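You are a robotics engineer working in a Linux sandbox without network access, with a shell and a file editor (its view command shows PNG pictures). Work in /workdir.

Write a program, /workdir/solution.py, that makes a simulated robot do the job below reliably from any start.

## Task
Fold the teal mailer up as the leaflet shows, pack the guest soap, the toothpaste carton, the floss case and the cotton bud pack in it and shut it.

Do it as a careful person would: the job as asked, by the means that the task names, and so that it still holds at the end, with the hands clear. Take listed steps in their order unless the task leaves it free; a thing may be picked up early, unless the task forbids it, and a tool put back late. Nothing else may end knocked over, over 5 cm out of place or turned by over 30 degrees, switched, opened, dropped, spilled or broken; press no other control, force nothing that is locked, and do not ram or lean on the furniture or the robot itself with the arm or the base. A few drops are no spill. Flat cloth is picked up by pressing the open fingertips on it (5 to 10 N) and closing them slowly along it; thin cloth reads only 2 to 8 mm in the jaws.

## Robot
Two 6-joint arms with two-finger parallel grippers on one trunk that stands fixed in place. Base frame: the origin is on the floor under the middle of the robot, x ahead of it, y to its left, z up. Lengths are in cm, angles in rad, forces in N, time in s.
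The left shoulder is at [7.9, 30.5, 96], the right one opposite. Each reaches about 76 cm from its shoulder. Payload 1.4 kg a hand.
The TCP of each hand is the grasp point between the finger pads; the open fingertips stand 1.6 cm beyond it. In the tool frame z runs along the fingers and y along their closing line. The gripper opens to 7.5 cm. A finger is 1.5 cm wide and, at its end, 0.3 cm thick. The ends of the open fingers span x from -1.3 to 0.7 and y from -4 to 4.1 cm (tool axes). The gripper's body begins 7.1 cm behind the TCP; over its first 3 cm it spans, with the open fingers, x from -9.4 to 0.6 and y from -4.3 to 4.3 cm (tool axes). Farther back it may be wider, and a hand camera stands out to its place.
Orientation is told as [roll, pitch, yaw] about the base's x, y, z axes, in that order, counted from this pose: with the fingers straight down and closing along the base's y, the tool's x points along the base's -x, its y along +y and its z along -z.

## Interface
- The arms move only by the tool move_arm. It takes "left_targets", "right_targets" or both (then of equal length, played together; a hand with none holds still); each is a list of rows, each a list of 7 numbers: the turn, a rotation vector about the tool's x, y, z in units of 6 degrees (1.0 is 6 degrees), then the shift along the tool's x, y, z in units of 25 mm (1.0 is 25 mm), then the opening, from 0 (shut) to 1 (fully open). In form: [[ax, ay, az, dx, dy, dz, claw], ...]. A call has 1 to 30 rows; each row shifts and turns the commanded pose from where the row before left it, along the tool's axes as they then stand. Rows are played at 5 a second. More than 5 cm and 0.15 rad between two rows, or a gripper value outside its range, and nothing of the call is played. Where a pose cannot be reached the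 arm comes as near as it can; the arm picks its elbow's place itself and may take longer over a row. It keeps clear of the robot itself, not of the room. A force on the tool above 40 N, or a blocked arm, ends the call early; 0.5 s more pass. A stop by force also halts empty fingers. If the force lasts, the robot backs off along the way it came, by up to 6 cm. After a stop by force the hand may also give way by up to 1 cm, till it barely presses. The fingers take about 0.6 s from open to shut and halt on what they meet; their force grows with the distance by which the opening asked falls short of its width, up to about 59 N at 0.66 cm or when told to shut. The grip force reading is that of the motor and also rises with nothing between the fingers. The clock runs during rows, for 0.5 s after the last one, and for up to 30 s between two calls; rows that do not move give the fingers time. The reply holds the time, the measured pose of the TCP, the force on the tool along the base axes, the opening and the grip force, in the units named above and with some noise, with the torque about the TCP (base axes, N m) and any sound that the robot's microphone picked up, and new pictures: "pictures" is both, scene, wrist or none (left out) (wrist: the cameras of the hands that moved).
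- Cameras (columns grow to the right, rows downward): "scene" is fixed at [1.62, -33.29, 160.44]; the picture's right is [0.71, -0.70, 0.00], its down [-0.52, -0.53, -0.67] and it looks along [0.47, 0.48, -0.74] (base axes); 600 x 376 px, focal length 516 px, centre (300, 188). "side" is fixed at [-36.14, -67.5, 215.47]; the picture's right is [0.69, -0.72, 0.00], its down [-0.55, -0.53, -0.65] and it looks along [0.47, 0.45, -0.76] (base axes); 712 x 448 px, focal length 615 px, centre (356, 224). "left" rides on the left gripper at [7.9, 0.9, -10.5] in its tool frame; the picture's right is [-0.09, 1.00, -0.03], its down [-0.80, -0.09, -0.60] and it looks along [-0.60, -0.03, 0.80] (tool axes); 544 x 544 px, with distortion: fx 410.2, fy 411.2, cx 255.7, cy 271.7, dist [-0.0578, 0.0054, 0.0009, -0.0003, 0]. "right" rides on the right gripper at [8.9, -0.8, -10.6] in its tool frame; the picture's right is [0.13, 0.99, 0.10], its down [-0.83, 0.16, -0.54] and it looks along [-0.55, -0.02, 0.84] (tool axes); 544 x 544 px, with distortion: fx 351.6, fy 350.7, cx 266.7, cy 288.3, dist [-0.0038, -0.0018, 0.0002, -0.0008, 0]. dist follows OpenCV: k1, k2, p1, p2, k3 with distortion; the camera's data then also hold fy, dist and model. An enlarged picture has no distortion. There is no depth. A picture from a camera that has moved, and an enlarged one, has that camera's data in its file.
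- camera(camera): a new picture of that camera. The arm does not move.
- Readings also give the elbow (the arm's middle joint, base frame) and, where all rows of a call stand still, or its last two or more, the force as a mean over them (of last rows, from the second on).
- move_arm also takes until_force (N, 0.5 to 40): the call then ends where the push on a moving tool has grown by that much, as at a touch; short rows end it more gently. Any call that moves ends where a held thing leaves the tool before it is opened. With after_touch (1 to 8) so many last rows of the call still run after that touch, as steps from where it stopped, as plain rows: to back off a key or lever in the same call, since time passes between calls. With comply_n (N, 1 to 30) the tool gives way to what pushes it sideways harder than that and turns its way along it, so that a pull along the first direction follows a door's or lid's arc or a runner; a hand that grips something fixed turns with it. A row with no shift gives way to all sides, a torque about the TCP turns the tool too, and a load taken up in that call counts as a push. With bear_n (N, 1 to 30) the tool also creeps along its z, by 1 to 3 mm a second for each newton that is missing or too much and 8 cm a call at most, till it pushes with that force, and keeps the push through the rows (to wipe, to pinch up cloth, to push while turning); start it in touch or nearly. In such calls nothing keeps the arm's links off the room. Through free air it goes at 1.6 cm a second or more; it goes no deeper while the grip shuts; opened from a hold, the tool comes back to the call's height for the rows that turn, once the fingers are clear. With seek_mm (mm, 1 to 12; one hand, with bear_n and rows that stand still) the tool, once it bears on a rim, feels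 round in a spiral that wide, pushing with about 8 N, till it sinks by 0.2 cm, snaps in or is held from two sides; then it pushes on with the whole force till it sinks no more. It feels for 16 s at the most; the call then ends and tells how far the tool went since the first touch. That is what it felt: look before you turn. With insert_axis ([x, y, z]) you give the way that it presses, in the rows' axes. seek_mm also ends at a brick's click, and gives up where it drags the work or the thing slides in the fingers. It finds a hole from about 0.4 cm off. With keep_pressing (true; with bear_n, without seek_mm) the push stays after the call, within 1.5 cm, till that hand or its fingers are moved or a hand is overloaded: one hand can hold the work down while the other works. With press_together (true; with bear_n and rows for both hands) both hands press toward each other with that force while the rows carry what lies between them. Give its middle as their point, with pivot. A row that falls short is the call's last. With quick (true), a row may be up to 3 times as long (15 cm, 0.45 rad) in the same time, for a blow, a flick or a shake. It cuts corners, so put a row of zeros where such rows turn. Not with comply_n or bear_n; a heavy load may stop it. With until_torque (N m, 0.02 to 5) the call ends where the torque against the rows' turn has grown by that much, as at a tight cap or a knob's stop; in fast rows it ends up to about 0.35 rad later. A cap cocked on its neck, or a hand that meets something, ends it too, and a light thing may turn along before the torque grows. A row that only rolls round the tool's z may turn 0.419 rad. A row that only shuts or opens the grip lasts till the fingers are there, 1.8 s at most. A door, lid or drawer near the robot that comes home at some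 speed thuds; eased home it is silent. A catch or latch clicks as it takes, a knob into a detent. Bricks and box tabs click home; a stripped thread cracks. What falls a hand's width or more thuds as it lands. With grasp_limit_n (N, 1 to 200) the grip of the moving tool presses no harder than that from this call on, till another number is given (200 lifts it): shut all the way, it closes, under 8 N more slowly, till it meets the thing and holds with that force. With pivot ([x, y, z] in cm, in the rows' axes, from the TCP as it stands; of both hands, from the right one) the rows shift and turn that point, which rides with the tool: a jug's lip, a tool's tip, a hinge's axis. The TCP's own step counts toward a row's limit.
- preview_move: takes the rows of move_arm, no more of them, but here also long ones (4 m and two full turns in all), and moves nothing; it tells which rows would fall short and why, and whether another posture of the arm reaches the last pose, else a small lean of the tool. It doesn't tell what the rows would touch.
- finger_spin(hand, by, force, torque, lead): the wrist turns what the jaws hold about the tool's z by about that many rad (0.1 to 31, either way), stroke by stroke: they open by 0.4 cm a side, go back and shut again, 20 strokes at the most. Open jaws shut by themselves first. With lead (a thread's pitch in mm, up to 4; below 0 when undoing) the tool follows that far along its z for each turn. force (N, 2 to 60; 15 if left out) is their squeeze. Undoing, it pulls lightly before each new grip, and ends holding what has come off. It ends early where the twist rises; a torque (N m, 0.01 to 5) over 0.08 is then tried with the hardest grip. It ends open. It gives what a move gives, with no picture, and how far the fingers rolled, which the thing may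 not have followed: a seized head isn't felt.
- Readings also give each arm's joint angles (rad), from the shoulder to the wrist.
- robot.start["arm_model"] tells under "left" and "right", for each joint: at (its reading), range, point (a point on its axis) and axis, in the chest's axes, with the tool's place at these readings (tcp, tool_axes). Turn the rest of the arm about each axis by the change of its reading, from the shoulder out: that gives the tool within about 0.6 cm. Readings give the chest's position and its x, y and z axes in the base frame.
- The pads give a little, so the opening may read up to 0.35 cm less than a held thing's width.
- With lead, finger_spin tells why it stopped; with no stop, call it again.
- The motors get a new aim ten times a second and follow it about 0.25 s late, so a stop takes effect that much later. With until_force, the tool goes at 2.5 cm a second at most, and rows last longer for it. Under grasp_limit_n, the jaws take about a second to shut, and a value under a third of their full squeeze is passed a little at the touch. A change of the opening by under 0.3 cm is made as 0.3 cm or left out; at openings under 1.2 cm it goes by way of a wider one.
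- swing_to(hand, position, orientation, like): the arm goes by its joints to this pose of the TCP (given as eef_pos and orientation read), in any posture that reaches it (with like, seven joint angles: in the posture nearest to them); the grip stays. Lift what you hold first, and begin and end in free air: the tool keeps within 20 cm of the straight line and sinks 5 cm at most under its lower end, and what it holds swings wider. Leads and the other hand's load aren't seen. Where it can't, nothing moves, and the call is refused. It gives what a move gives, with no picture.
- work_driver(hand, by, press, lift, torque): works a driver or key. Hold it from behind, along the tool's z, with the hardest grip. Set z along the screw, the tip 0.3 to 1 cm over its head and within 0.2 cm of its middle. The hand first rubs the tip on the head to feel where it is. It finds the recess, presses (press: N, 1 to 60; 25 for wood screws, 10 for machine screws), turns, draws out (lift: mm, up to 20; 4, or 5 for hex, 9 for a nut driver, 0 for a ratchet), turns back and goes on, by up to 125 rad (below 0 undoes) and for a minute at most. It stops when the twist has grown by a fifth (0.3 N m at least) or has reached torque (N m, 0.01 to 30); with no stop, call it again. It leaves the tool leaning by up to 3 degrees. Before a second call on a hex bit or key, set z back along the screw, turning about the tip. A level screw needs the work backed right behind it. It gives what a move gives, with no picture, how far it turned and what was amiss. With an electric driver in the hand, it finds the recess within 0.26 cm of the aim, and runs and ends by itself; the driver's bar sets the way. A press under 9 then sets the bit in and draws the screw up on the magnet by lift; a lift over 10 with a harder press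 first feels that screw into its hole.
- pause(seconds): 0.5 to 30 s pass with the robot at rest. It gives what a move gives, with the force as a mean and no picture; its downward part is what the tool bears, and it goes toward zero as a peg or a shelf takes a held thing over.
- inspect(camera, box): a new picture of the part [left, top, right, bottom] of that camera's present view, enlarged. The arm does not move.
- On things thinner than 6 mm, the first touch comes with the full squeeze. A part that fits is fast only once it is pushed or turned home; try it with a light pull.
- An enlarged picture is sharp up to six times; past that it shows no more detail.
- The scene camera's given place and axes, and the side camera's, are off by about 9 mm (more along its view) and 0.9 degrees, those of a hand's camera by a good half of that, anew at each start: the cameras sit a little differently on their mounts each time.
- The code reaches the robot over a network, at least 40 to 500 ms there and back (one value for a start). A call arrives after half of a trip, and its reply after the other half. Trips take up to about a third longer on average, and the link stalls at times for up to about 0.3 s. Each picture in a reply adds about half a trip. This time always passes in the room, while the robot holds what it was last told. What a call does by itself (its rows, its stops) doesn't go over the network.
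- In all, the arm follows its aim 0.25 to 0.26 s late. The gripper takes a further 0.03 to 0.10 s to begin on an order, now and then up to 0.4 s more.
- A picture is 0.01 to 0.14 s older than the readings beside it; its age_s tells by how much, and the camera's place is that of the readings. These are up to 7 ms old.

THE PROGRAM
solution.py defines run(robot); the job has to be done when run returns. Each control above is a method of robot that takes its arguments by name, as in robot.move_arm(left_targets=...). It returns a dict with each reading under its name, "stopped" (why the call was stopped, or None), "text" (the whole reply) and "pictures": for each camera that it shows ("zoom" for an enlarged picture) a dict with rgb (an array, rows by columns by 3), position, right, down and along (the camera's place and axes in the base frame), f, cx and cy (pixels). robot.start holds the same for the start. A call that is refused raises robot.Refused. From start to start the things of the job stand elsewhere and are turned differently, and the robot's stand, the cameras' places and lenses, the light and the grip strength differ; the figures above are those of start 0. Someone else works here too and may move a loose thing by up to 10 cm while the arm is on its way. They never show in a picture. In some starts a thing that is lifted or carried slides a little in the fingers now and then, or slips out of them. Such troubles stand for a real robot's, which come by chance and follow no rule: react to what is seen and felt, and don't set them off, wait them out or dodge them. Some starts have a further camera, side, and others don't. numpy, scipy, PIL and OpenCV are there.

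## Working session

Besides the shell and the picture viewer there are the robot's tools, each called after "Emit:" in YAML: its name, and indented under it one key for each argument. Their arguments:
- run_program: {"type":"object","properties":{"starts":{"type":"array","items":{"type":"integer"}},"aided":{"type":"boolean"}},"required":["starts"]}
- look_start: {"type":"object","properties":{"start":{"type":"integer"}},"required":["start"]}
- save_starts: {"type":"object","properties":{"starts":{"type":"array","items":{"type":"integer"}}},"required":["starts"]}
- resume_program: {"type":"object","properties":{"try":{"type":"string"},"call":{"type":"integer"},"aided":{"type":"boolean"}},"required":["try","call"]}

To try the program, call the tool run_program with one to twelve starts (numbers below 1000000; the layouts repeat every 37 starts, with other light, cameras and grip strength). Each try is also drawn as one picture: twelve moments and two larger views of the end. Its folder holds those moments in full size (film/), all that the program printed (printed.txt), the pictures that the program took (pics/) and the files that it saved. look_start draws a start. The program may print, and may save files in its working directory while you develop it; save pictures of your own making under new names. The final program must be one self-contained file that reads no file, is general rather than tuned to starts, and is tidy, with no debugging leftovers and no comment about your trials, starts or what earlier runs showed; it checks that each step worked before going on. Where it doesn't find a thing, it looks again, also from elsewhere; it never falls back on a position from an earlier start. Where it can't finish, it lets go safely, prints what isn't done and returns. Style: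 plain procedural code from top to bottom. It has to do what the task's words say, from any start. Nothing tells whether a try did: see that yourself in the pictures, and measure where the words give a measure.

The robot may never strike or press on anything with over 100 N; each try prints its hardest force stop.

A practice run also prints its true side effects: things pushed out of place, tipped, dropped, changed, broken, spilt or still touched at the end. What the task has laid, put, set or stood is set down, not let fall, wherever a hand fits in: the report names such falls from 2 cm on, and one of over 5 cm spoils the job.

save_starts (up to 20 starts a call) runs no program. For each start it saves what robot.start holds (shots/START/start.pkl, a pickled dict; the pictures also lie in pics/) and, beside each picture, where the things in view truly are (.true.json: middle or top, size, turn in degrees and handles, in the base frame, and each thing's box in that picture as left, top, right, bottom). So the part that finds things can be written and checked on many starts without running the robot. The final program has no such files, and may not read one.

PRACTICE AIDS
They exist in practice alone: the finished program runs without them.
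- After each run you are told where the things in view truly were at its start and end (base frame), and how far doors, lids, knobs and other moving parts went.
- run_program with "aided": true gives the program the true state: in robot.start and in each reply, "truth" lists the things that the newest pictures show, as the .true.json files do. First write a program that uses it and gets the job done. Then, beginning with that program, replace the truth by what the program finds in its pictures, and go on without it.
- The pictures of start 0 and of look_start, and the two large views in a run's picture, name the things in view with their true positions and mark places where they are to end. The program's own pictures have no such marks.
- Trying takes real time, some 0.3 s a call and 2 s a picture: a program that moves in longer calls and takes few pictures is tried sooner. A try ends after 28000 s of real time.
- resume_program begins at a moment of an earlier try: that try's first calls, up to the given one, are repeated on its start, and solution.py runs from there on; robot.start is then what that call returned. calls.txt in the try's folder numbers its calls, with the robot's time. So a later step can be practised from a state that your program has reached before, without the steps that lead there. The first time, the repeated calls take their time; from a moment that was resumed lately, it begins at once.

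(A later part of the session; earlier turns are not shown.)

```bash
cd /workdir; wc -l src/*.py dev/*.py; cat mk.py; cat src/10_geom.py src/20_arm.py
```

```text
   108 src/10_geom.py
   115 src/20_arm.py
   110 src/30_move.py
    72 src/40_see.py
    69 src/50_model.py
   116 src/55_room.py
   238 src/60_calib.py
   140 src/70_touch.py
    92 src/80_walls.py
    85 src/82_sides.py
    84 src/90_dev.py
    11 dev/a1.py
    32 dev/a2.py
    22 dev/a3.py
    34 dev/a4.py
    35 dev/a5.py
    16 dev/a6.py
    34 dev/an.py
    87 dev/base.py
    18 dev/e1.py
    16 dev/e2.py
    14 dev/e3.py
    26 dev/e4.py
    21 dev/k1.py
    19 dev/k10.py
    21 dev/k2.py
    35 dev/k3.py
    39 dev/k3b.py
    36 dev/k4.py
     4 dev/k5.py
     7 dev/k6.py
    28 dev/k7.py
    17 dev/k8.py
    18 dev/k9.py
    24 dev/lib.py
    44 dev/off.py
    15 dev/pics.py
    14 dev/tops.py
    12 dev/trace.py
   123 dev/vis.py
    21 dev/x1.py
    20 dev/x10.py
    28 dev/x11.py
    20 dev/x12.py
    18 dev/x13.py
    18 dev/x14.py
     6 dev/x15.py
     8 dev/x16.py
    26 dev/x17.py
     6 dev/x18.py
     9 dev/x19.py
    16 dev/x2.py
    14 dev/x20.py
    31 dev/x21.py
    25 dev/x22.py
    13 dev/x23.py
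    34 dev/x24.py
     7 dev/x25.py
    13 dev/x26.py
     9 dev/x27.py
     7 dev/x28.py
    15 dev/x29.py
    24 dev/x3.py
    19 dev/x30.py
    17 dev/x31.py
    20 dev/x32.py
     6 dev/x33.py
    27 dev/x34.py
    34 dev/x4.py
    21 dev/x5.py
    10 dev/x6.py
    10 dev/x7.py
    23 dev/x8.py
    25 dev/x9.py
  2651 total
#!/usr/bin/env python3
"""mk.py exp.py [run_dir tag]: build a dev solution.py"""
import sys,glob,pickle,base64
src=''.join(open(f).read() for f in sorted(glob.glob('/workdir/src/[0-8]*.py')))+open('/workdir/src/90_dev.py').read()
res=None
if len(sys.argv)>2:
    d=glob.glob(f'/workdir/runs/{sys.argv[2]}*')[0]
    n,b=pickle.load(open(d+'/snaps.pkl','rb'))[sys.argv[3]]; res=(n,base64.b64encode(b).decode()); print('resume',d.split('/')[-1],n)
src+=f'RESUME = {res!r}\n'+open('/workdir/dev/lib.py').read()+open('/workdir/dev/'+sys.argv[1]).read()
compile(src,'solution.py','exec'); open('/workdir/solution.py','w').write(src)
import math
import re
from types import SimpleNamespace

import cv2
import numpy as np
from scipy.ndimage import map_coordinates
from scipy.optimize import least_squares
from scipy.spatial.transform import Rotation

HANDS = ("left", "right")
UP = np.array([0.0, 0.0, 1.0])
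S = SimpleNamespace()  # all that the program knows about the robot and the job


class Failed(Exception):
    """A step could not be done."""


# ---------------------------------------------------------------- geometry

def unit(v):
    v = np.asarray(v, float)
    return v / (np.linalg.norm(v) + 1e-12)


def cross(a, b):
    return np.array([a[1] * b[2] - a[2] * b[1], a[2] * b[0] - a[0] * b[2], a[0] * b[1] - a[1] * b[0]])


def rot(v):
    """Rotation matrix of a rotation vector."""
    a = math.sqrt(v[0] * v[0] + v[1] * v[1] + v[2] * v[2])
    if a < 1e-12:
        return np.eye(3)
    x, y, z, c, s = v[0] / a, v[1] / a, v[2] / a, math.cos(a), math.sin(a)
    t = 1 - c
    return np.array([[c + x * x * t, x * y * t - z * s, x * z * t + y * s],
                     [x * y * t + z * s, c + y * y * t, y * z * t - x * s],
                     [x * z * t - y * s, y * z * t + x * s, c + z * z * t]])


def turn(axis, degrees):
    return rot(unit(axis) * math.radians(degrees))


def rotvec(R):
    v = np.array([R[2, 1] - R[1, 2], R[0, 2] - R[2, 0], R[1, 0] - R[0, 1]]) / 2
    s, c = math.sqrt(v @ v), (R[0, 0] + R[1, 1] + R[2, 2] - 1) / 2
    if c < -0.9:
        return Rotation.from_matrix(R).as_rotvec()
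    return v * (math.atan2(s, c) / s) if s > 1e-9 else v


def pose(R=None, p=(0, 0, 0)):
    T = np.eye(4)
    if R is not None:
        T[:3, :3] = R
    T[:3, 3] = p
    return T


def inv(T):
    return pose(T[:3, :3].T, -T[:3, :3].T @ T[:3, 3])


def apply(T, X):
    return np.asarray(X, float) @ T[:3, :3].T + T[:3, 3]


def nudge(x):
    """Pose of a shift x[:3] and a rotation vector x[3:]."""
    return pose(rot(x[3:6]), x[:3])


def offset(T):
    return np.concatenate([T[:3, 3], rotvec(T[:3, :3])])


def shifted(T, d):
    return pose(T[:3, :3], T[:3, 3] + np.asarray(d, float))


def blend(A, B, t):
    return pose(A[:3, :3] @ rot(t * rotvec(A[:3, :3].T @ B[:3, :3])), A[:3, 3] + t * (B[:3, 3] - A[:3, 3]))


def upright(x, y, z, yaw):
    return pose(turn(UP, yaw), (x, y, z))


def yaw_of(T):
    return math.degrees(math.atan2(T[1, 0], T[0, 0]))


def wrap(degrees):
    return (degrees + 180) % 360 - 180


def heading(degrees):
    return np.array([math.cos(math.radians(degrees)), math.sin(math.radians(degrees)), 0.0])


def orthonormal(R):
    u, _, vt = np.linalg.svd(R)
    return u @ vt


# ---------------------------------------------------------------- arm model

JOINTS = [0, 1, 3, 4, 5, 6]
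TOOL_DOWN = np.diag([-1.0, 1.0, -1.0])
TIP = np.array([-0.08, 0.0, 1.6])  # middle of the shut fingers' end, tool frame
STIFFNESS = np.array([80.0, 80.0, 80.0, 10.0, 10.0, 10.0])  # of the joints, N m a radian
LINK_MASSES = (1.5, 1.0, 0.45, 0.4, 0.7)
# Errors of an arm: its mount (6), its joints' zeros (6), their sag under load (4), its camera's seat (6).
ERROR_MEAN = np.r_[np.zeros(12), np.radians([0.04, 0.04, 0.2, 0.1]), np.zeros(6)]
ERROR_SPREAD = np.r_[1.5, 1.0, 1.0, np.radians([0.5, 0.6, 0.3, 0.7, 0.8, 0.8, 3.5, 2.0, 2.5, 0.04, 0.06, 0.15, 0.2]),
                     0.4, 0.4, 0.8, np.radians([0.4, 0.4, 0.4])]


def new_arm(start, hand):
    model = start["arm_model"][hand]
    chest = pose(orthonormal(np.array(start["chest axes"]).T), start["chest position"])
    arm = SimpleNamespace(
        at=np.array(model["at"])[JOINTS], limits=np.array(model["range"])[JOINTS],
        points=apply(chest, np.array(model["point"])[JOINTS]),
        axes=np.array([unit(chest[:3, :3] @ a) for a in np.array(model["axis"])[JOINTS]]),
        tool=chest @ pose(orthonormal(np.array(model["tool_axes"]).T), model["tcp"]),
        error=ERROR_MEAN.copy(), aim=read_pose(start, hand), grip=min(1.0, start[hand + "_gripper_width"] / 7.5),
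        side=1 if hand == "left" else -1, views=[], tips=None, lens=None, seat=None)
    arm.aim_joints = np.array(start[hand + "_joint angles"])[JOINTS]
    return arm


def read_pose(reply, hand):
    return pose(Rotation.from_euler("xyz", reply[hand + "_orientation"]).as_matrix() @ TOOL_DOWN, reply[hand + "_eef_pos"])


def chain(arm, q):
    """Tool pose, joint axes and joint places at the joint angles q."""
    R, p, axes, points = np.eye(3), np.zeros(3), [], []
    for axis, point, angle in zip(arm.axes, arm.points, q - arm.at):
        axes.append(R @ axis)
        points.append(R @ point + p)
        R = R @ rot(axis * angle)
        p = points[-1] - R @ point
    return pose(R, p) @ arm.tool, np.array(axes), np.array(points)


def gravity_load(arm, q):
    T, axes, points = chain(arm, q)
    centres = [(points[1] + points[2]) / 2, (points[2] + points[3]) / 2, points[4], points[5], apply(T, (-4.4, 0, -9))]
    load = np.zeros(4)
    for j in range(1, 5):
        lever = sum(m * (c - points[j]) for m, c in zip(LINK_MASSES[j - 1:], centres[j - 1:]))
        load[j - 1] = 0.0981 * (axes[j][1] * lever[0] - axes[j][0] * lever[1])
    return load


def mount(arm, error):
    return pose(p=arm.points[0]) @ nudge(error[:6]) @ pose(p=-arm.points[0])


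def joint_slip(error, load):
    return error[6:12] + np.r_[0, error[12:16] * load, 0]


def true_pose(arm, q, error=None, load=None):
    """Where the tool really is when the motors read q."""
    error = arm.error if error is None else error
    load = gravity_load(arm, q) if load is None else load
    return mount(arm, error) @ chain(arm, q + joint_slip(error, load))[0]


def solve_chain(arm, target, q, rounds=40):
    """Joint angles for a tool pose of the ideal arm, and what is left of the distance."""
    weight, miss = np.array([1, 1, 1, 20, 20, 20.0]), 1e9
    for _ in range(rounds):
        T, axes, points = chain(arm, q)
        e = np.concatenate([target[:3, 3] - T[:3, 3], rotvec(target[:3, :3] @ T[:3, :3].T)]) * weight
        before, miss = miss, math.sqrt(e @ e)
        if miss < 2e-3 or abs(before - miss) < 1e-4:
            break
        J = np.vstack([np.cross(axes, T[:3, 3] - points).T, axes.T]) * weight[:, None]
        step = np.linalg.solve(J.T @ J + 0.3 * np.eye(6), J.T @ e)
        q = np.clip(q + step * min(1, 0.4 / (np.abs(step).max() + 1e-9)), arm.limits[:, 0] - 0.15, arm.limits[:, 1] + 0.15)
    return q, miss


def solve(arm, target, q):
    """Motor angles that bring the tool truly to the target, and their room to the joints' ends (below 0: out of reach)."""
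    real, miss = solve_chain(arm, inv(mount(arm, arm.error)) @ target, q + arm.error[6:12])
    q = real - joint_slip(arm.error, gravity_load(arm, real))
    room = min((q - arm.limits[:, 0]).min(), (arm.limits[:, 1] - q).min(), q[2] - 0.42)
    return q, room if miss < 0.02 else min(room, 0) - miss


def bearing_on(hand, target, force, point=TIP):
    """The pose to aim at so that a point of the tool, held up at the target, pushes with a force."""
    arm = S.arm[hand]
    q = solve(arm, target, arm.aim_joints)[0]
    T, axes, points = chain(arm, q)
    return true_pose(arm, q + np.cross(axes, apply(T, point) - points) @ np.asarray(force, float) / 100 / STIFFNESS)


def motor_angles(hand):
    """The joints' readings, sharpened by the steadier reading of the tool's pose."""
    return solve_chain(S.arm[hand], read_pose(S.reply, hand), np.array(S.reply[hand + "_joint angles"])[JOINTS])[0]


def where(hand):
    return true_pose(S.arm[hand], motor_angles(hand))


def aimed(hand):
    return true_pose(S.arm[hand], S.arm[hand].aim_joints)


def width(hand):
    return S.reply[hand + "_gripper_width"]
```

```bash
cd /workdir; cat src/30_move.py src/50_model.py src/55_room.py
```

```text
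# ---------------------------------------------------------------- motion

def call(name, **arguments):
    reply = getattr(S.robot, name)(**arguments)
    if "left_eef_pos" in reply:
        S.reply, S.balls = reply, {}
    S.clicks += str(reply.get("heard")).count("click")
    return reply


def resync():
    """After a stop the robot aims where it is."""
    for hand, arm in S.arm.items():
        arm.aim, arm.aim_joints = read_pose(S.reply, hand), motor_angles(hand)


def play(tracks, **options):
    """Play lists of (motor angles, opening), one for each moving hand."""
    while any(tracks.values()):
        count, rows = min(30, max(len(track) for track in tracks.values())), {}
        for hand, track in tracks.items():
            arm, rows[hand + "_targets"] = S.arm[hand], []
            for i in range(count):
                q, grip = track[i] if i < len(track) else (arm.aim_joints, arm.grip)
                T = chain(arm, q)[0]
                step = offset(inv(arm.aim) @ T)
                rows[hand + "_targets"].append([*map(float, step[3:] / math.radians(6)), *map(float, step[:3] / 2.5), float(grip)])
                arm.aim, arm.aim_joints, arm.grip = T, q, grip
        reply = call("move_arm", pictures="none", **rows, **options)
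        trouble = reply["stopped"] or next((str(reply[key]) for key in reply if "reach" in key), None)
        if not trouble:
            tracks = {hand: track[count:] for hand, track in tracks.items()}
            continue
        row = re.search(r"row (\d+)", trouble)
        done = int(row[1]) if row else count
        tracks = {hand: tracks.get(hand, [])[done:] or [(arm.aim_joints, arm.grip)] for hand, arm in S.arm.items()}
        resync()
        if S.held or "left the tool" not in trouble:
            raise Failed("a move was cut short: " + trouble)
        tracks = {hand: [(q, track[0][1]) for q in joint_track(S.arm[hand], S.arm[hand].aim_joints, track[0][0])] + track[1:]
                  for hand, track in tracks.items()}


def steps_between(A, B, pace):
    d = offset(inv(A) @ B)
    return max(1, math.ceil(max(np.linalg.norm(d[:3]) / pace, np.linalg.norm(d[3:]) / min(0.11, 0.09 * pace)) - 1e-6))


def follow(paths, pace=2.5, grips=None, rest=0, **options):
    """Move the hands through lists of true tool poses at pace cm a row. grips holds an opening, or one for each pose."""
    grips = grips or {}
    tracks = {hand: [] for hand in paths}
    last = {hand: (aimed(hand), S.arm[hand].aim_joints) for hand in paths}
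    for k in range(max(len(path) for path in paths.values())):
        goals = {hand: path[min(k, len(path) - 1)] for hand, path in paths.items()}
        count = max(steps_between(last[hand][0], goal, pace) for hand, goal in goals.items())
        for hand, goal in goals.items():
            begin, q = last[hand]
            openings = np.atleast_1d(grips.get(hand, S.arm[hand].grip))
            for i in range(count):
                q, room = solve(S.arm[hand], blend(begin, goal, (i + 1) / count), q)
                if room < 0:
                    raise Failed(f"the {hand} hand cannot reach {np.round(goal[:3, 3], 1)}")
                tracks[hand].append((q, np.interp(k - 1 + (i + 1) / count, range(len(openings)), openings)))
            last[hand] = goal, q
    play({hand: track + track[-1:] * rest for hand, track in tracks.items()}, **options)


def go(hand, *path, grip=None, **options):
    follow({hand: path}, grips=None if grip is None else {hand: grip}, **options)


def set_grip(hand, opening, **options):
    play({hand: [(S.arm[hand].aim_joints, opening)] * 2}, **options)


def joint_track(arm, begin, end, pace=3.0):
    """Motor angles on the straight way through joint space, in steps that a row can take."""
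    count = 1
    while True:
        track = [begin + (end - begin) * i / count for i in range(count + 1)]
        poses = [chain(arm, q)[0] for q in track]
        need = max(steps_between(a, b, pace) for a, b in zip(poses, poses[1:]))
        if need == 1:
            return track[1:]
        count = count * need if count == 1 else count + max(1, count // 6)


def swing(goals, grips=None, rest=0):
    """Move the hands through joint space to motor angles."""
    play({hand: [(q, (grips or {}).get(hand, S.arm[hand].grip))
                 for q in joint_track(S.arm[hand], S.arm[hand].aim_joints, goal) + [goal] * rest]
          for hand, goal in goals.items()})


def posture(hand, target):
    """Motor angles for a true tool pose, found from a plain posture, and their room."""
    arm = S.arm[hand]
    bearing = math.atan2(target[1, 3] - arm.points[0][1], target[0, 3] - arm.points[0][0])
    roll = math.radians(wrap(math.degrees(math.atan2(-target[0, 1], target[1, 1]) - bearing)))
    return solve(arm, target, np.array([-arm.side * bearing, 0.6, 1.5, 0.8, 1.57, arm.side * roll]))


def tool(tip, facing, lean=0.0, toward=0.0, point=TIP):
    """Tool pose with a point of it at tip. Upright, its camera would look toward the heading facing;
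    the fingers then lean by some degrees so that they point toward another heading."""
    R = turn(cross(heading(toward), UP), lean) @ turn(UP, facing) @ TOOL_DOWN
    return pose(R, np.asarray(tip, float) - R @ point)


# ---------------------------------------------------------------- the mailer
# Its frame lies in the middle of the floor panel: x to its right, y to its back, z up.

HALF = 0.15  # half the board's thickness


def mirrored(points):
    return points + [(-x, y) for x, y in points[::-1]]


def cut_panels():
    """For each panel: its parent, a point of its crease, the way it extends from there, and its outline when flat."""
    panels = {
        "floor": (None, (0, 0), (0, 1), mirrored([(10.33, -5.9), (10.33, 5.9)])),
        "front": ("floor", (0, -5.9), (0, -1), mirrored([(0.55, -11.05), (0.95, -11.45), (1.1, -12.0), (10.12, -12.0), (10.12, -5.9)])),
        "back": ("floor", (0, 5.9), (0, 1), mirrored([(10.12, 5.9), (10.12, 12.0)])),
        "lid": ("back", (0, 12.0), (0, 1), mirrored([(9.34, 12.0), (9.34, 23.53)])),
        "flap": ("lid", (0, 23.45), (0, 1), mirrored([(8.82, 23.45), (8.82, 26.8), (8.65, 27.64), (8.18, 28.36), (7.46, 28.83), (6.62, 29.0)]))}
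    ear = [(9.98, 6.23), (15.17, 6.23), (15.59, 6.64), (15.59, 10.24), (13.1, 11.62), (9.98, 11.85)]
    wing = [(9.2, 12.28), (9.95, 12.38), (11.0, 12.86), (12.0, 13.68), (12.85, 14.65), (13.7, 15.85), (14.49, 17.17), (14.49, 21.0), (9.2, 22.9)]
    for side, s in (("right ", 1), ("left ", -1)):
        for name, parent, crease, outline in (
                ("front ear", "front", 9.98, [(x, -y) for x, y in ear]), ("back ear", "back", 9.98, ear),
                ("outer", "floor", 10.33, [(10.33, -6.04), (16.58, -6.04), (16.58, 6.04), (10.33, 6.04)]),
                ("rim", side + "outer", 16.42, [(16.42, -5.66), (17.1, -5.64), (17.1, 5.64), (16.42, 5.66)]),
                ("inner", side + "rim", 17.1, [(17.1, -5.64), (23.16, -5.34), (23.16, 5.34), (17.1, 5.64)]),
                ("wing", "lid", 9.2, wing)):
            panels[side + name] = (parent, (s * crease, 0), (s, 0), [(s * x, y) for x, y in outline])
    return {name: SimpleNamespace(parent=parent, crease=np.array([*crease, 0.0]), way=np.array([*way, 0.0]), outline=np.array(outline, float))
            for name, (parent, crease, way, outline) in panels.items()}


PANELS = cut_panels()


def panel_poses(box, angles):
    """For each panel, the pose that takes its flat coordinates to the base frame."""
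    poses = {}
    for name, panel in PANELS.items():
        R = turn(cross(panel.way, UP), angles.get(name, 0.0))
        poses[name] = poses[panel.parent] @ pose(R, panel.crease - R @ panel.crease) if panel.parent else box
    return poses


def border(outline, gap=0.5):
    """Points along an outline, with the outward direction at each."""
    sign = np.sign(np.sum(outline[:, 0] * np.roll(outline[:, 1], -1) - outline[:, 1] * np.roll(outline[:, 0], -1)))
    points, normals = [], []
    for a, b in zip(outline, np.roll(outline, -1, 0)):
        count = max(1, int(np.linalg.norm(b - a) / gap))
        points += [(*(a + (i + 0.5) / count * (b - a)), 0.0) for i in range(count)]
        normals += [sign * unit([b[1] - a[1], a[0] - b[0], 0])] * count
    return np.array(points), np.array(normals)


def within(outline, point):
    return cv2.pointPolygonTest(outline.astype(np.float32), (float(point[0]), float(point[1])), False) >= 0


def blank_border():
    points, normals = map(np.concatenate, zip(*[border(panel.outline) for panel in PANELS.values()]))
    free = np.array([not any(within(panel.outline, p) for panel in PANELS.values()) for p in points + 0.6 * normals])
    tab = (np.abs(points[:, 0]) > 23) & (np.abs(np.abs(points[:, 1]) - 3.1) < 1.4)
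    return points[free & ~tab] + HALF * UP, normals[free & ~tab]


BLANK, BLANK_OUT = blank_border()


# ---------------------------------------------------------------- keeping clear

FINGER_CUTS = [(1.6, -0.7, 0.22), (-1.0, -3.1, 0.65), (-3.5, -5.5, 1.55), (-5.3, -9.4, 2.3)]  # z, back edge, thickness
BODY_BALLS = np.array([(x, y, -8.0, 1.5) for x in (-8.1, -4.4, -0.7) for y in (-3.1, 0, 3.1)] + [(-4.4, 0, z, 3.1) for z in (-11, -14, -17)]
                      + [(x, 0, -12.6, 0.8) for x in (0, 2, 4, 6)] + [(9.0, 0, -11.8, 2.0)])
WRIST_BALLS = np.array([(3.5, 0, 0, 3.2), (7.0, 0, 0, 3.5), (6.5, 0, -2.5, 2.9), (0.5, 1.2, -5.5, 3.6), (0.5, -1.2, -5.5, 3.6)])


def finger_balls():
    z = np.array([1.45, 0.7, -0.2, -1.2, -2.4, -3.7, -5.2])
    back, thick = (np.interp(-z, [-cut[0] for cut in FINGER_CUTS], [cut[i] for cut in FINGER_CUTS]) for i in (1, 2))
    return np.array([(x, t / 2, h, t / 2) for h, b, t in zip(z, back, thick)
                     for x in np.linspace(b + t / 2, 0.55 - t / 2, 2 + int(-b / 2))])


FINGER_BALLS = finger_balls()


def arm_balls(hand, q, opening):
    """Balls (x, y, z, radius) that fill an arm; those of the fingers come first."""
    arm = S.arm[hand]
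    T, axes, points = chain(arm, q + arm.error[6:12])
    finger = FINGER_BALLS + (0, 3.75 * opening, 0, 0)
    gripper = np.vstack([finger, finger * (1, -1, 1, 1), BODY_BALLS])
    wrist, out = apply(T, (-4.4, 0, -16.6)), axes[4] * arm.side
    down = unit(wrist - points[3] - out * (out @ (wrist - points[3])))
    links = [(*(a + t * (b - a)), 3.8) for a, b in ((points[3], points[2]), (points[2], points[1])) for t in np.linspace(0, 1, 6)]
    balls = np.vstack([np.c_[apply(T, gripper[:, :3]), gripper[:, 3]],
                       np.c_[WRIST_BALLS[:, :3] @ np.array([out, cross(down, out), down]) + wrist, WRIST_BALLS[:, 3]], links])
    balls[:, :3] = apply(mount(arm, arm.error), balls[:, :3])
    return balls


def panel_gaps(balls, poses):
    """For each panel, how far the nearest of some balls is from it."""
    gaps = {}
    for name, T in poses.items():
        p, outline = (balls[:, :3] - T[:3, 3]) @ T[:3, :3], PANELS[name].outline
        beside = np.maximum(0, np.maximum(outline.min(0) - p[:, :2], p[:, :2] - outline.max(0)))
        gaps[name] = (np.sqrt((beside ** 2).sum(1) + p[:, 2] ** 2) - balls[:, 3]).min() - HALF
    return gaps


def ball_gap(a, b):
    return (np.linalg.norm(a[:, None, :3] - b[None, :, :3], axis=2) - a[:, None, 3] - b[None, :, 3]).min()


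def other(hand):
    return HANDS[hand == "left"]


def standing_balls(hand):
    """The balls of an arm where it is, and where it is aimed."""
    if hand not in S.balls:
        S.balls[hand] = np.vstack([arm_balls(hand, q, S.arm[hand].grip) for q in (motor_angles(hand), S.arm[hand].aim_joints)])
    return S.balls[hand]


def body_gap(balls):
    """How far some balls are from the plate that the arms stand on, and from the arms' feet."""
    x, y, z, radius = balls.T
    plate = np.array([x - 16.4, np.abs(y) - 43, z - 85.8])
    foot = np.sqrt((x - 6) ** 2 + (np.abs(y) - 30.5) ** 2 + np.maximum(z - 101, 0) ** 2) - 6.5
    return (np.minimum(np.linalg.norm(np.maximum(plate, 0), axis=0) + np.minimum(plate.max(0), 0), foot) - radius).min()


def gaps(hand, q, opening):
    """How far an arm is from the mailer, the other arm, the things on the table, the leaflet and the robot's body."""
    balls = arm_balls(hand, q, opening)
    near = balls[:-6]
    return np.array([min(panel_gaps(near, panel_poses(S.box, S.angles)).values()),
                     ball_gap(balls, standing_balls(other(hand))),
                     (near[:, 2] - near[:, 3]).min() - S.table - 2.5,
                     (np.maximum(62 - near[:, 0], near[:, 2] - S.table - 34) - near[:, 3]).min(),
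                     body_gap(near)])


def free_way(hand, begin, end, opening, need):
    count = 2 + int(np.abs((end - begin) * (45, 45, 35, 25, 20, 13)).max() / 2.5)
    return all((gaps(hand, begin + (end - begin) * t, opening) >= need).all()
               for t in sorted(np.linspace(0, 1, count + 1)[1:-1], key=lambda t: abs(t - 0.5)))


def travel(hand, goal, grip=None, rest=0):
    """Move a hand to motor angles on a way that is clear of everything."""
    arm, rng = S.arm[hand], np.random.default_rng(0)
    begin, opening = arm.aim_joints, arm.grip if grip is None else grip
    wide = max(opening, arm.grip)
    need = np.minimum(2.0, np.minimum(gaps(hand, begin, wide), gaps(hand, goal, wide)) - 0.3)
    ways = [[goal]]
    for spread in np.repeat([0.15, 0.3, 0.5], 40):
        lifted = [np.clip(q + rng.normal((-0.4 * spread, -spread, 0, 0, 0, 0), spread), *(arm.limits + (0.05, -0.05)).T) for q in (begin, goal)]
        ways += [[(lifted[0] + lifted[1]) / 2, goal], lifted + [goal]]
    for way in ways:
        if all(q[2] > 0.45 and (gaps(hand, q, wide) >= need).all() for q in way[:-1]) and all(
                free_way(hand, a, b, wide, need) for a, b in zip([begin] + way, way)):
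            track = [q for a, b in zip([begin] + way, way) for q in joint_track(arm, a, b)] + [goal] * rest
            play({hand: [(q, opening) for q in track]})
            return
    raise Failed(f"there is no clear way for the {hand} arm")


def reach(hand, target, grip=None, back=5.0):
    """Bring a hand to a pose; it comes the last centimetres along its fingers."""
    q, room = posture(hand, target @ pose(p=(0, 0, -back)))
    if room < 0:
        raise Failed(f"the {hand} hand cannot reach {np.round(target[:3, 3], 1)}")
    travel(hand, q, grip)
    go(hand, target, pace=1.5)


def withdraw(hand, back=5.0, grip=None):
    """Draw a hand back along its fingers."""
    go(hand, where(hand) @ pose(p=(0, 0, -back)), pace=1.5, grip=grip)
```

```bash
cd /workdir; cat src/70_touch.py src/80_walls.py src/82_sides.py
```

```text
# ---------------------------------------------------------------- working on the mailer with a fingertip

CREASE_MOMENT = 1.0  # N cm that a centimetre of crease resists with


def at(x, y, z):
    """The point at x, y of the mailer's frame and z above the table."""
    return apply(S.box, (x, y, z - HALF))


def bearing_of(v):
    return math.degrees(math.atan2(v[1], v[0]))


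def stance(side, facing, lean=0.0, toward=0.0):
    """A tool's axes, with the headings counted in the mailer's frame; mirrored for side -1."""
    return S.box[:3, :3] @ tool((0, 0, 0), 90 + side * (facing - 90), lean, 90 + side * (toward - 90))[:3, :3]


def flat_on(hand, place, push, lean):
    """A tool's axes with the flat of its fingers toward a push, leaning into it."""
    toward = bearing_of(push)
    return tool(place, toward + 90 * np.sign(wrap(bearing_of(place - S.arm[hand].points[0]) - toward)), lean, toward)[:3, :3]


def placed(R, place, point=TIP):
    return pose(R, place - R @ point)


def tip_of(hand, point=TIP):
    return apply(where(hand), point)


class Hinge:
    """A place on a panel's crease, and directions about it."""

    def __init__(self, name, along=0.0):
        panel = PANELS[name]
        parent = panel_poses(S.box, S.angles)[panel.parent]
        axis = np.abs(cross(UP, panel.way))
        self.centre = apply(parent, panel.crease + along * axis)
        self.flat, self.normal = parent[:3, :3] @ panel.way, parent[:3, 2]
        self.length = ((panel.outline - panel.crease[:2]) @ panel.way[:2]).max()
        self.moment = CREASE_MOMENT * np.ptp(panel.outline @ axis[:2])

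    def out(self, angle):
        return math.cos(math.radians(angle)) * self.flat + math.sin(math.radians(angle)) * self.normal

    def spot(self, angle, radius, inside=-0.35):
        return self.centre + radius * self.out(angle) + inside * self.out(angle + 90)

    def polar(self, place, low=-90):
        a, b = (place - self.centre) @ self.flat, (place - self.centre) @ self.normal
        return math.hypot(a, b), (math.degrees(math.atan2(b, a)) - low) % 360 + low


def span(begin, end, step=12.0):
    return np.linspace(begin, end, 1 + max(1, math.ceil(abs(end - begin) / step)))[1:]


def pin(hand, R, place, force):
    """Hold the mailer down with shut fingertips."""
    T = placed(R, place)
    reach(hand, shifted(T, UP), 0.0)
    go(hand, T, bearing_on(hand, T, -force * UP), pace=0.8)
    S.pin = SimpleNamespace(hand=hand, pose=T, force=force)


def braced(push):
    """The aim of the pinning hand that takes its share of a sideways push."""
    return bearing_on(S.pin.hand, S.pin.pose, -S.pin.force * UP - 0.5 * push * (1, 1, 0))


def unpin():
    hand, T = S.pin.hand, where(S.pin.hand)
    go(hand, bearing_on(hand, T, -0.6 * S.pin.force * UP), bearing_on(hand, T, -4 * UP), shifted(T, 1.5 * UP), pace=3.5)
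    withdraw(hand, 5)


def prise(hand, hinge, length, push, top, creases=1):
    """Press a pad against a flat panel's edge, lift it by friction and turn it on to the angle top."""
    R = flat_on(hand, hinge.spot(0, length), -hinge.flat, 11)
    pad = np.array([TIP[0], 2.3 * np.sign(R[:, 1] @ hinge.flat), TIP[2]])

    def aim(place, force):
        return bearing_on(hand, placed(R, place, pad), force, pad)

    edge = hinge.spot(0, length, -HALF)
    reach(hand, placed(R, edge + 1.3 * hinge.flat + UP, pad), 0.6, 3)
    go(hand, aim(edge + 1.3 * hinge.flat, -3 * UP), aim(edge, -3 * UP - 3 * hinge.flat), pace=0.4, rest=1)
    length = min(length + 0.3, hinge.polar(tip_of(hand, pad))[0])
    follow({hand: [aim(hinge.spot(0, length, -HALF), -3 * UP - push * hinge.flat)], S.pin.hand: [braced(-push * hinge.flat)]}, pace=0.6)
    angle, extra, held = 0.0, 0.0, True
    for _ in range(30):
        step = 4 if angle < 20 else 7
        lift = hinge.moment / length * np.interp(angle / creases, (0, 13, 25), (0.6, 1.35, 1.1))
        press = min(push, 3 + lift / math.tan(math.radians(max(1, angle - 12))))
        go(hand, aim(hinge.spot(angle + step, length, 0), (lift + extra) * hinge.out(angle + 90) - press * hinge.out(angle + step / 2)), pace=0.06 * step)
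        before, (radius, angle) = angle, hinge.polar(tip_of(hand, pad))
        note(f' {angle:.0f}/{radius:.1f}', end='')
        held = radius > 0.9 * length - 0.6
        extra += np.clip(0.15 * (step - 0.5 - (angle - before)), -0.8, 0.6) * 6 / length
        if angle > top or not held:
            break
    note('   prise', round(extra, 1))
    lowered = [aim(hinge.spot(a, length, 0), -hinge.out(a)) for a in span(angle, 0.4 * angle)] if held else []
    follow({hand: lowered + [placed(R, hinge.spot(0.4 * angle, length, 0) + 1.5 * hinge.flat + UP, pad)],
            S.pin.hand: [braced(0 * UP)]}, pace=0.8)
    withdraw(hand, 3)


def pushing(hand, hinge, R, angle, radius, share, inside=-0.35, steep=0.0):
    """The aim of a fingertip that bears on a panel's outer face with a share of what its crease resists with."""
    place = hinge.spot(angle, radius, inside)
    r, a = hinge.polar(place)
    return bearing_on(hand, placed(R, place), share * hinge.moment / r * (hinge.out(a + 90) - steep * hinge.out(a)))


def pushed_angle(hand, hinge, inside=-0.35):
    radius, angle = hinge.polar(tip_of(hand))
    return angle - math.degrees(math.asin(np.clip(inside / radius, -1, 1)))


def slip_under(hand, hinge, R, angle, length):
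    """Slide the shut fingertips under a panel's raised edge."""
    height = max(0.0, (length - 2) * math.sin(math.radians(angle)) - 1.0)
    edge, down = length * math.cos(math.radians(angle)), 2.5 * (height == 0) * UP
    reach(hand, placed(R, hinge.spot(0, edge + 1.4, height + 1)), 0.0, 2)
    go(hand, *[bearing_on(hand, placed(R, hinge.spot(0, r, height)), -down) for r in (edge + 1.4, edge - 1.6)], pace=0.5)


def press_on(hand, hinge, R, angle, goal, radius, share, most, inside=-0.35, steep=0.0):
    """Bear harder on a panel until it has come to an angle."""
    for _ in range(12):
        now = pushed_angle(hand, hinge, inside)
        note('   press', round(share, 1), round(now), np.round(hinge.polar(tip_of(hand))[0], 1))
        if now > goal - 1.5 or share >= most:
            break
        share = min(most, share + np.clip(0.06 * (goal - now), 0.2, 0.6))
        go(hand, pushing(hand, hinge, R, max(angle, now), radius, share, inside, steep), pace=0.7, rest=1)


# ---------------------------------------------------------------- the front and back walls
# The blank lies across the robot for these steps, with one hand on either end of it.

def ends():
    """The hands at the blank's front and at its back, and the side of it that is nearer to the robot."""
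    return ("left", "right", 1) if S.box[0, 0] < 0 else ("right", "left", -1)


def lift_edge(hand, name, along):
    for attempt in range(5):
        if S.angles[name] > 7:
            return
        hinge = Hinge(name, along)
        prise(hand, hinge, hinge.length, 14 + attempt, 38)
        look('prised')
    raise Failed(f"the {name}'s edge does not come up")


def raise_front_edge():
    front, back, near = ends()
    pin(back, stance(near, 210, 40, -90), at(3 * near, 1, 0.45), 23)
    lift_edge(front, "front", 4 * near)
    unpin()
    travel(back, park_joints(back))


def crease_flap():
    front, back, near = ends()
    pin(front, stance(near, 150, 42, 90), at(2 * near, 15, 0.45), 23)
    look('pinned')
    lift_edge(back, "flap", 2 * near)
    hinge, angle = Hinge("flap", 2 * near), S.angles["flap"]
    R = flat_on(back, hinge.spot(0, 4), -hinge.flat, 48)
    slip_under(back, hinge, R, angle, hinge.length)
    go(back, *[pushing(back, hinge, R, a, 4.1, 1.1) for a in span(angle, 112)], pace=0.7, rest=1)
    press_on(back, hinge, R, 112, 112, 4.1, 1.1, 2)
    go(back, *[pushing(back, hinge, R, a, 4.1, 0) for a in span(112, 40)], pace=1.2)
    unpin()


def fold_back():
    front, back, near = ends()
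    pin(front, stance(near, 180, 32, 90), at(3 * near, -2.5, 0.45), 20)
    for _ in range(5):
        look('back?')
        hinge, angle = Hinge("back", 3 * near), S.angles["back"]
        R = flat_on(back, hinge.spot(0, 18), -hinge.flat, 45)
        if angle > 40:
            break
        root = Hinge("flap", 3 * near)
        radius, slope = hinge.polar(root.centre)
        if slope < 3.5:
            go(back, placed(R, hinge.spot(0, 20, 0.6)), pace=1)
            go(back, placed(R, hinge.spot(0, 18.3, 0.3)), *[pushing(back, hinge, R, a, 18.1, 1.1, 0.3, 2.8) for a in (0, 12, 24, 36)], pace=1.0)
            go(back, placed(R, hinge.spot(8, 18.3, 0.3)), placed(R, hinge.spot(2, 21, 0.3)), pace=2)
        else:
            go(back, placed(R, hinge.spot(slope - 2, 20, 0)), placed(R, hinge.spot(max(1, slope - 9), 16, 0)), pace=1)
            go(back, *[pushing(back, hinge, R, a, 16, 1.1) for a in span(slope, 108)], pace=1.5, rest=1)
            go(back, *[pushing(back, hinge, R, a, 16, 0) for a in span(104, 42)], pace=2.5)
    else:
        raise Failed("the back wall does not come up")

    def axes(a):
        return flat_on(back, hinge.spot(0, 6), -hinge.flat, np.interp(a, (55, 100), (68, 45)))

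    go(back, placed(axes(angle), hinge.spot(angle, 11, -3.5)), placed(axes(angle), hinge.spot(angle, 4.9, -0.8)), pace=1.5)
    go(back, *[pushing(back, hinge, axes(a), a, 4.9, np.interp(a, (angle, 95, 110), (0.3, 1.2, 2.4))) for a in span(angle, 136)], pace=0.7, rest=1)
    press_on(back, hinge, R, 136, 151, 4.9, 2.4, 6, steep=0.25)
    call("pause", seconds=20)
    look('over')
    go(back, *[pushing(back, hinge, R, a, 4.9, 0) for a in span(140, 70)], pace=1.2)
    withdraw(back)
    unpin()


def fold_front():
    front, back, near = ends()
    travel(front, park_joints(front))
    pin(back, stance(near, 185, 20, 190), at(5.5 * near, 1.0, 0.45), 23)
    look('pinned')
    hinge, angle = Hinge("front", 2.5 * near), S.angles["front"]
    R = flat_on(front, hinge.spot(0, 4), -hinge.flat, 48)
    slip_under(front, hinge, R, angle, hinge.length)
    go(front, *[pushing(front, hinge, R, a, 4.7, 1.1) for a in span(angle, 136)], pace=0.7, rest=1)
    press_on(front, hinge, R, 136, 146, 4.7, 1.1, 5, steep=0.25)
    call("pause", seconds=20)
    look('over')
    go(front, *[pushing(front, hinge, R, a, 4.7, 0) for a in span(140, 70)], pace=1.2)
    withdraw(front)
    unpin()


# ---------------------------------------------------------------- the ears and the side walls
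# The mailer faces the robot from here on, so each hand has one side of it.

def hold_floor(hand):
    side = S.arm[hand].side
    pin(hand, stance(side, 80, 35, 55), at(-5 * side, 0, 0.45), 14)


def fold_ear(hand, wall):
    name, side = f"{hand} {wall} ear", -S.arm[hand].side
    hinge, angle = Hinge(name, 7.6 if wall == "back" else -7.6), S.angles[name]
    stances = ((90, 140), (50, 40), (180, 105)) if wall == "back" else ((170, 165), (40, 28), (145, 200))

    def axes(a):
        return stance(side, *[np.interp(a, (0, 160), pair) for pair in stances])

    def aim(a, share):
        return pushing(hand, hinge, axes(a), a, 4.5, share, -0.55)

    reach(hand, placed(axes(angle), hinge.spot(angle, 4.5, -2.0)), 0.0, 4)
    go(hand, aim(angle - 5, 0), *[aim(a, 1.1) for a in span(angle, 150)], pace=0.7, rest=4)
    go(hand, *[aim(a, 0) for a in span(150, 62)], pace=1.2)
    withdraw(hand, 5)


def square_wall(hand, wall):
    """Set a wall upright by pressing its ear down."""
    side, end = -S.arm[hand].side, 1 if wall == "back" else -1
    corner = apply(panel_poses(S.box, S.angles)[f"{hand} {wall} ear"], (13.0 * side, 11.62 * end, 0.8))
    R, low = stance(side, 100, 55, 165), at(9.2 * side, 2.6 * end, 5.2)
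    reach(hand, placed(R, corner + UP), 0.0, 3)
    go(hand, bearing_on(hand, placed(R, low), -3 * UP), pace=0.5, rest=1)
    go(hand, placed(R, low + 2.5 * UP), pace=1)


def rolling(hand, turned):
    """Aim and opening of a hand whose inner pad has turned the inner wall so far, while its outer pad backs the outer wall."""
    side = -S.arm[hand].side
    hinge = Hinge(hand + " outer", np.interp(turned, (150, 230), (-0.3, 0.4)))
    outer = min(90, turned - 20)
    rim = outer + np.interp(turned - outer, (20, 60, 125), (8, 35, 96))
    radius = np.interp(turned, (30, 70, 185, 238), (4.5, 2.8, 2.8, 5.3))
    place = hinge.spot(turned, radius, -HALF) + 6.09 * hinge.out(outer) + 0.68 * hinge.out(rim)
    lean, forward = np.interp(turned, (110, 180, 225, 240), (48, 30, 10, 0)), np.interp(turned, (60, 150, 230), (0, 20, 30))
    R = S.box[:3, :3] @ turn((0, side, 0), lean) @ tool((0, 0, 0), 90, forward, 90)[:3, :3]
    gap = (np.interp(turned, (112, 130, 170, 195), (2.0, 1.2, 1.0, HALF)) + (hinge.centre - place) @ hinge.flat) / math.cos(math.radians(lean))
    gap = min(gap, 7.5) if turned > 112 else np.interp(turned, (75, 108), (0, 5.2))
    pad = np.array([TIP[0], side * gap / 2, TIP[2]])
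    force = np.interp(turned, (100, 118, 200, 238), (1.4, 4.0, 4.0, 1.0)) * hinge.out(turned + 90) - np.interp(turned, (180, 210, 238), (0, 3, 1)) * hinge.flat
    return bearing_on(hand, placed(R, place, pad), force, pad), gap / 7.5


def roll_wall(hand):
    """Raise a side wall, roll it over the ears and squeeze its tabs across the floor into their slots."""
    side = -S.arm[hand].side
    edge = apply(panel_poses(S.box, S.angles)[hand + " inner"], (23.2 * side, 0, 0))
    hinge = Hinge(hand + " outer", -0.3)
    radius, angle = hinge.polar(edge)
    slip_under(hand, hinge, stance(side, 90, 48, 180), angle, radius)
    aims, openings = zip(*[rolling(hand, a) for a in span(30, 240, 8)])
    go(hand, *aims, grip=openings, pace=0.8, rest=1)
    look('rolled')
    R = stance(side, 90, 30, 90)
    for squeeze in (12, 24, 36, 200, 200):
        go(hand, placed(R, at((10.48 - min(width(hand), 2.8) / 2) * side, 0.4, 1.2)), grip=0.0, rest=2, grasp_limit_n=squeeze)
        note('   squeeze', squeeze, width(hand))
        if width(hand) < 1.1:
            break
    T = placed(R, at(10.05 * side, 0.4, 1.2))
    go(hand, T, grasp_limit_n=5, rest=1)
    go(hand, bearing_on(hand, T, -8 * UP), pace=0.7, rest=2)
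    look('down')
    go(hand, where(hand))
    set_grip(hand, 0.4, grasp_limit_n=200)
    withdraw(hand, 7)


def press_rim(hand):
    side = -S.arm[hand].side
    T = placed(stance(side, 140, 25, 130), at(9.9 * side, 0.3, 6.5))
    reach(hand, shifted(T, UP), 0.0, 2)
    go(hand, T, bearing_on(hand, T, -12 * UP), pace=0.7, rest=1)
    go(hand, T, shifted(T, 2 * UP), pace=2)
```

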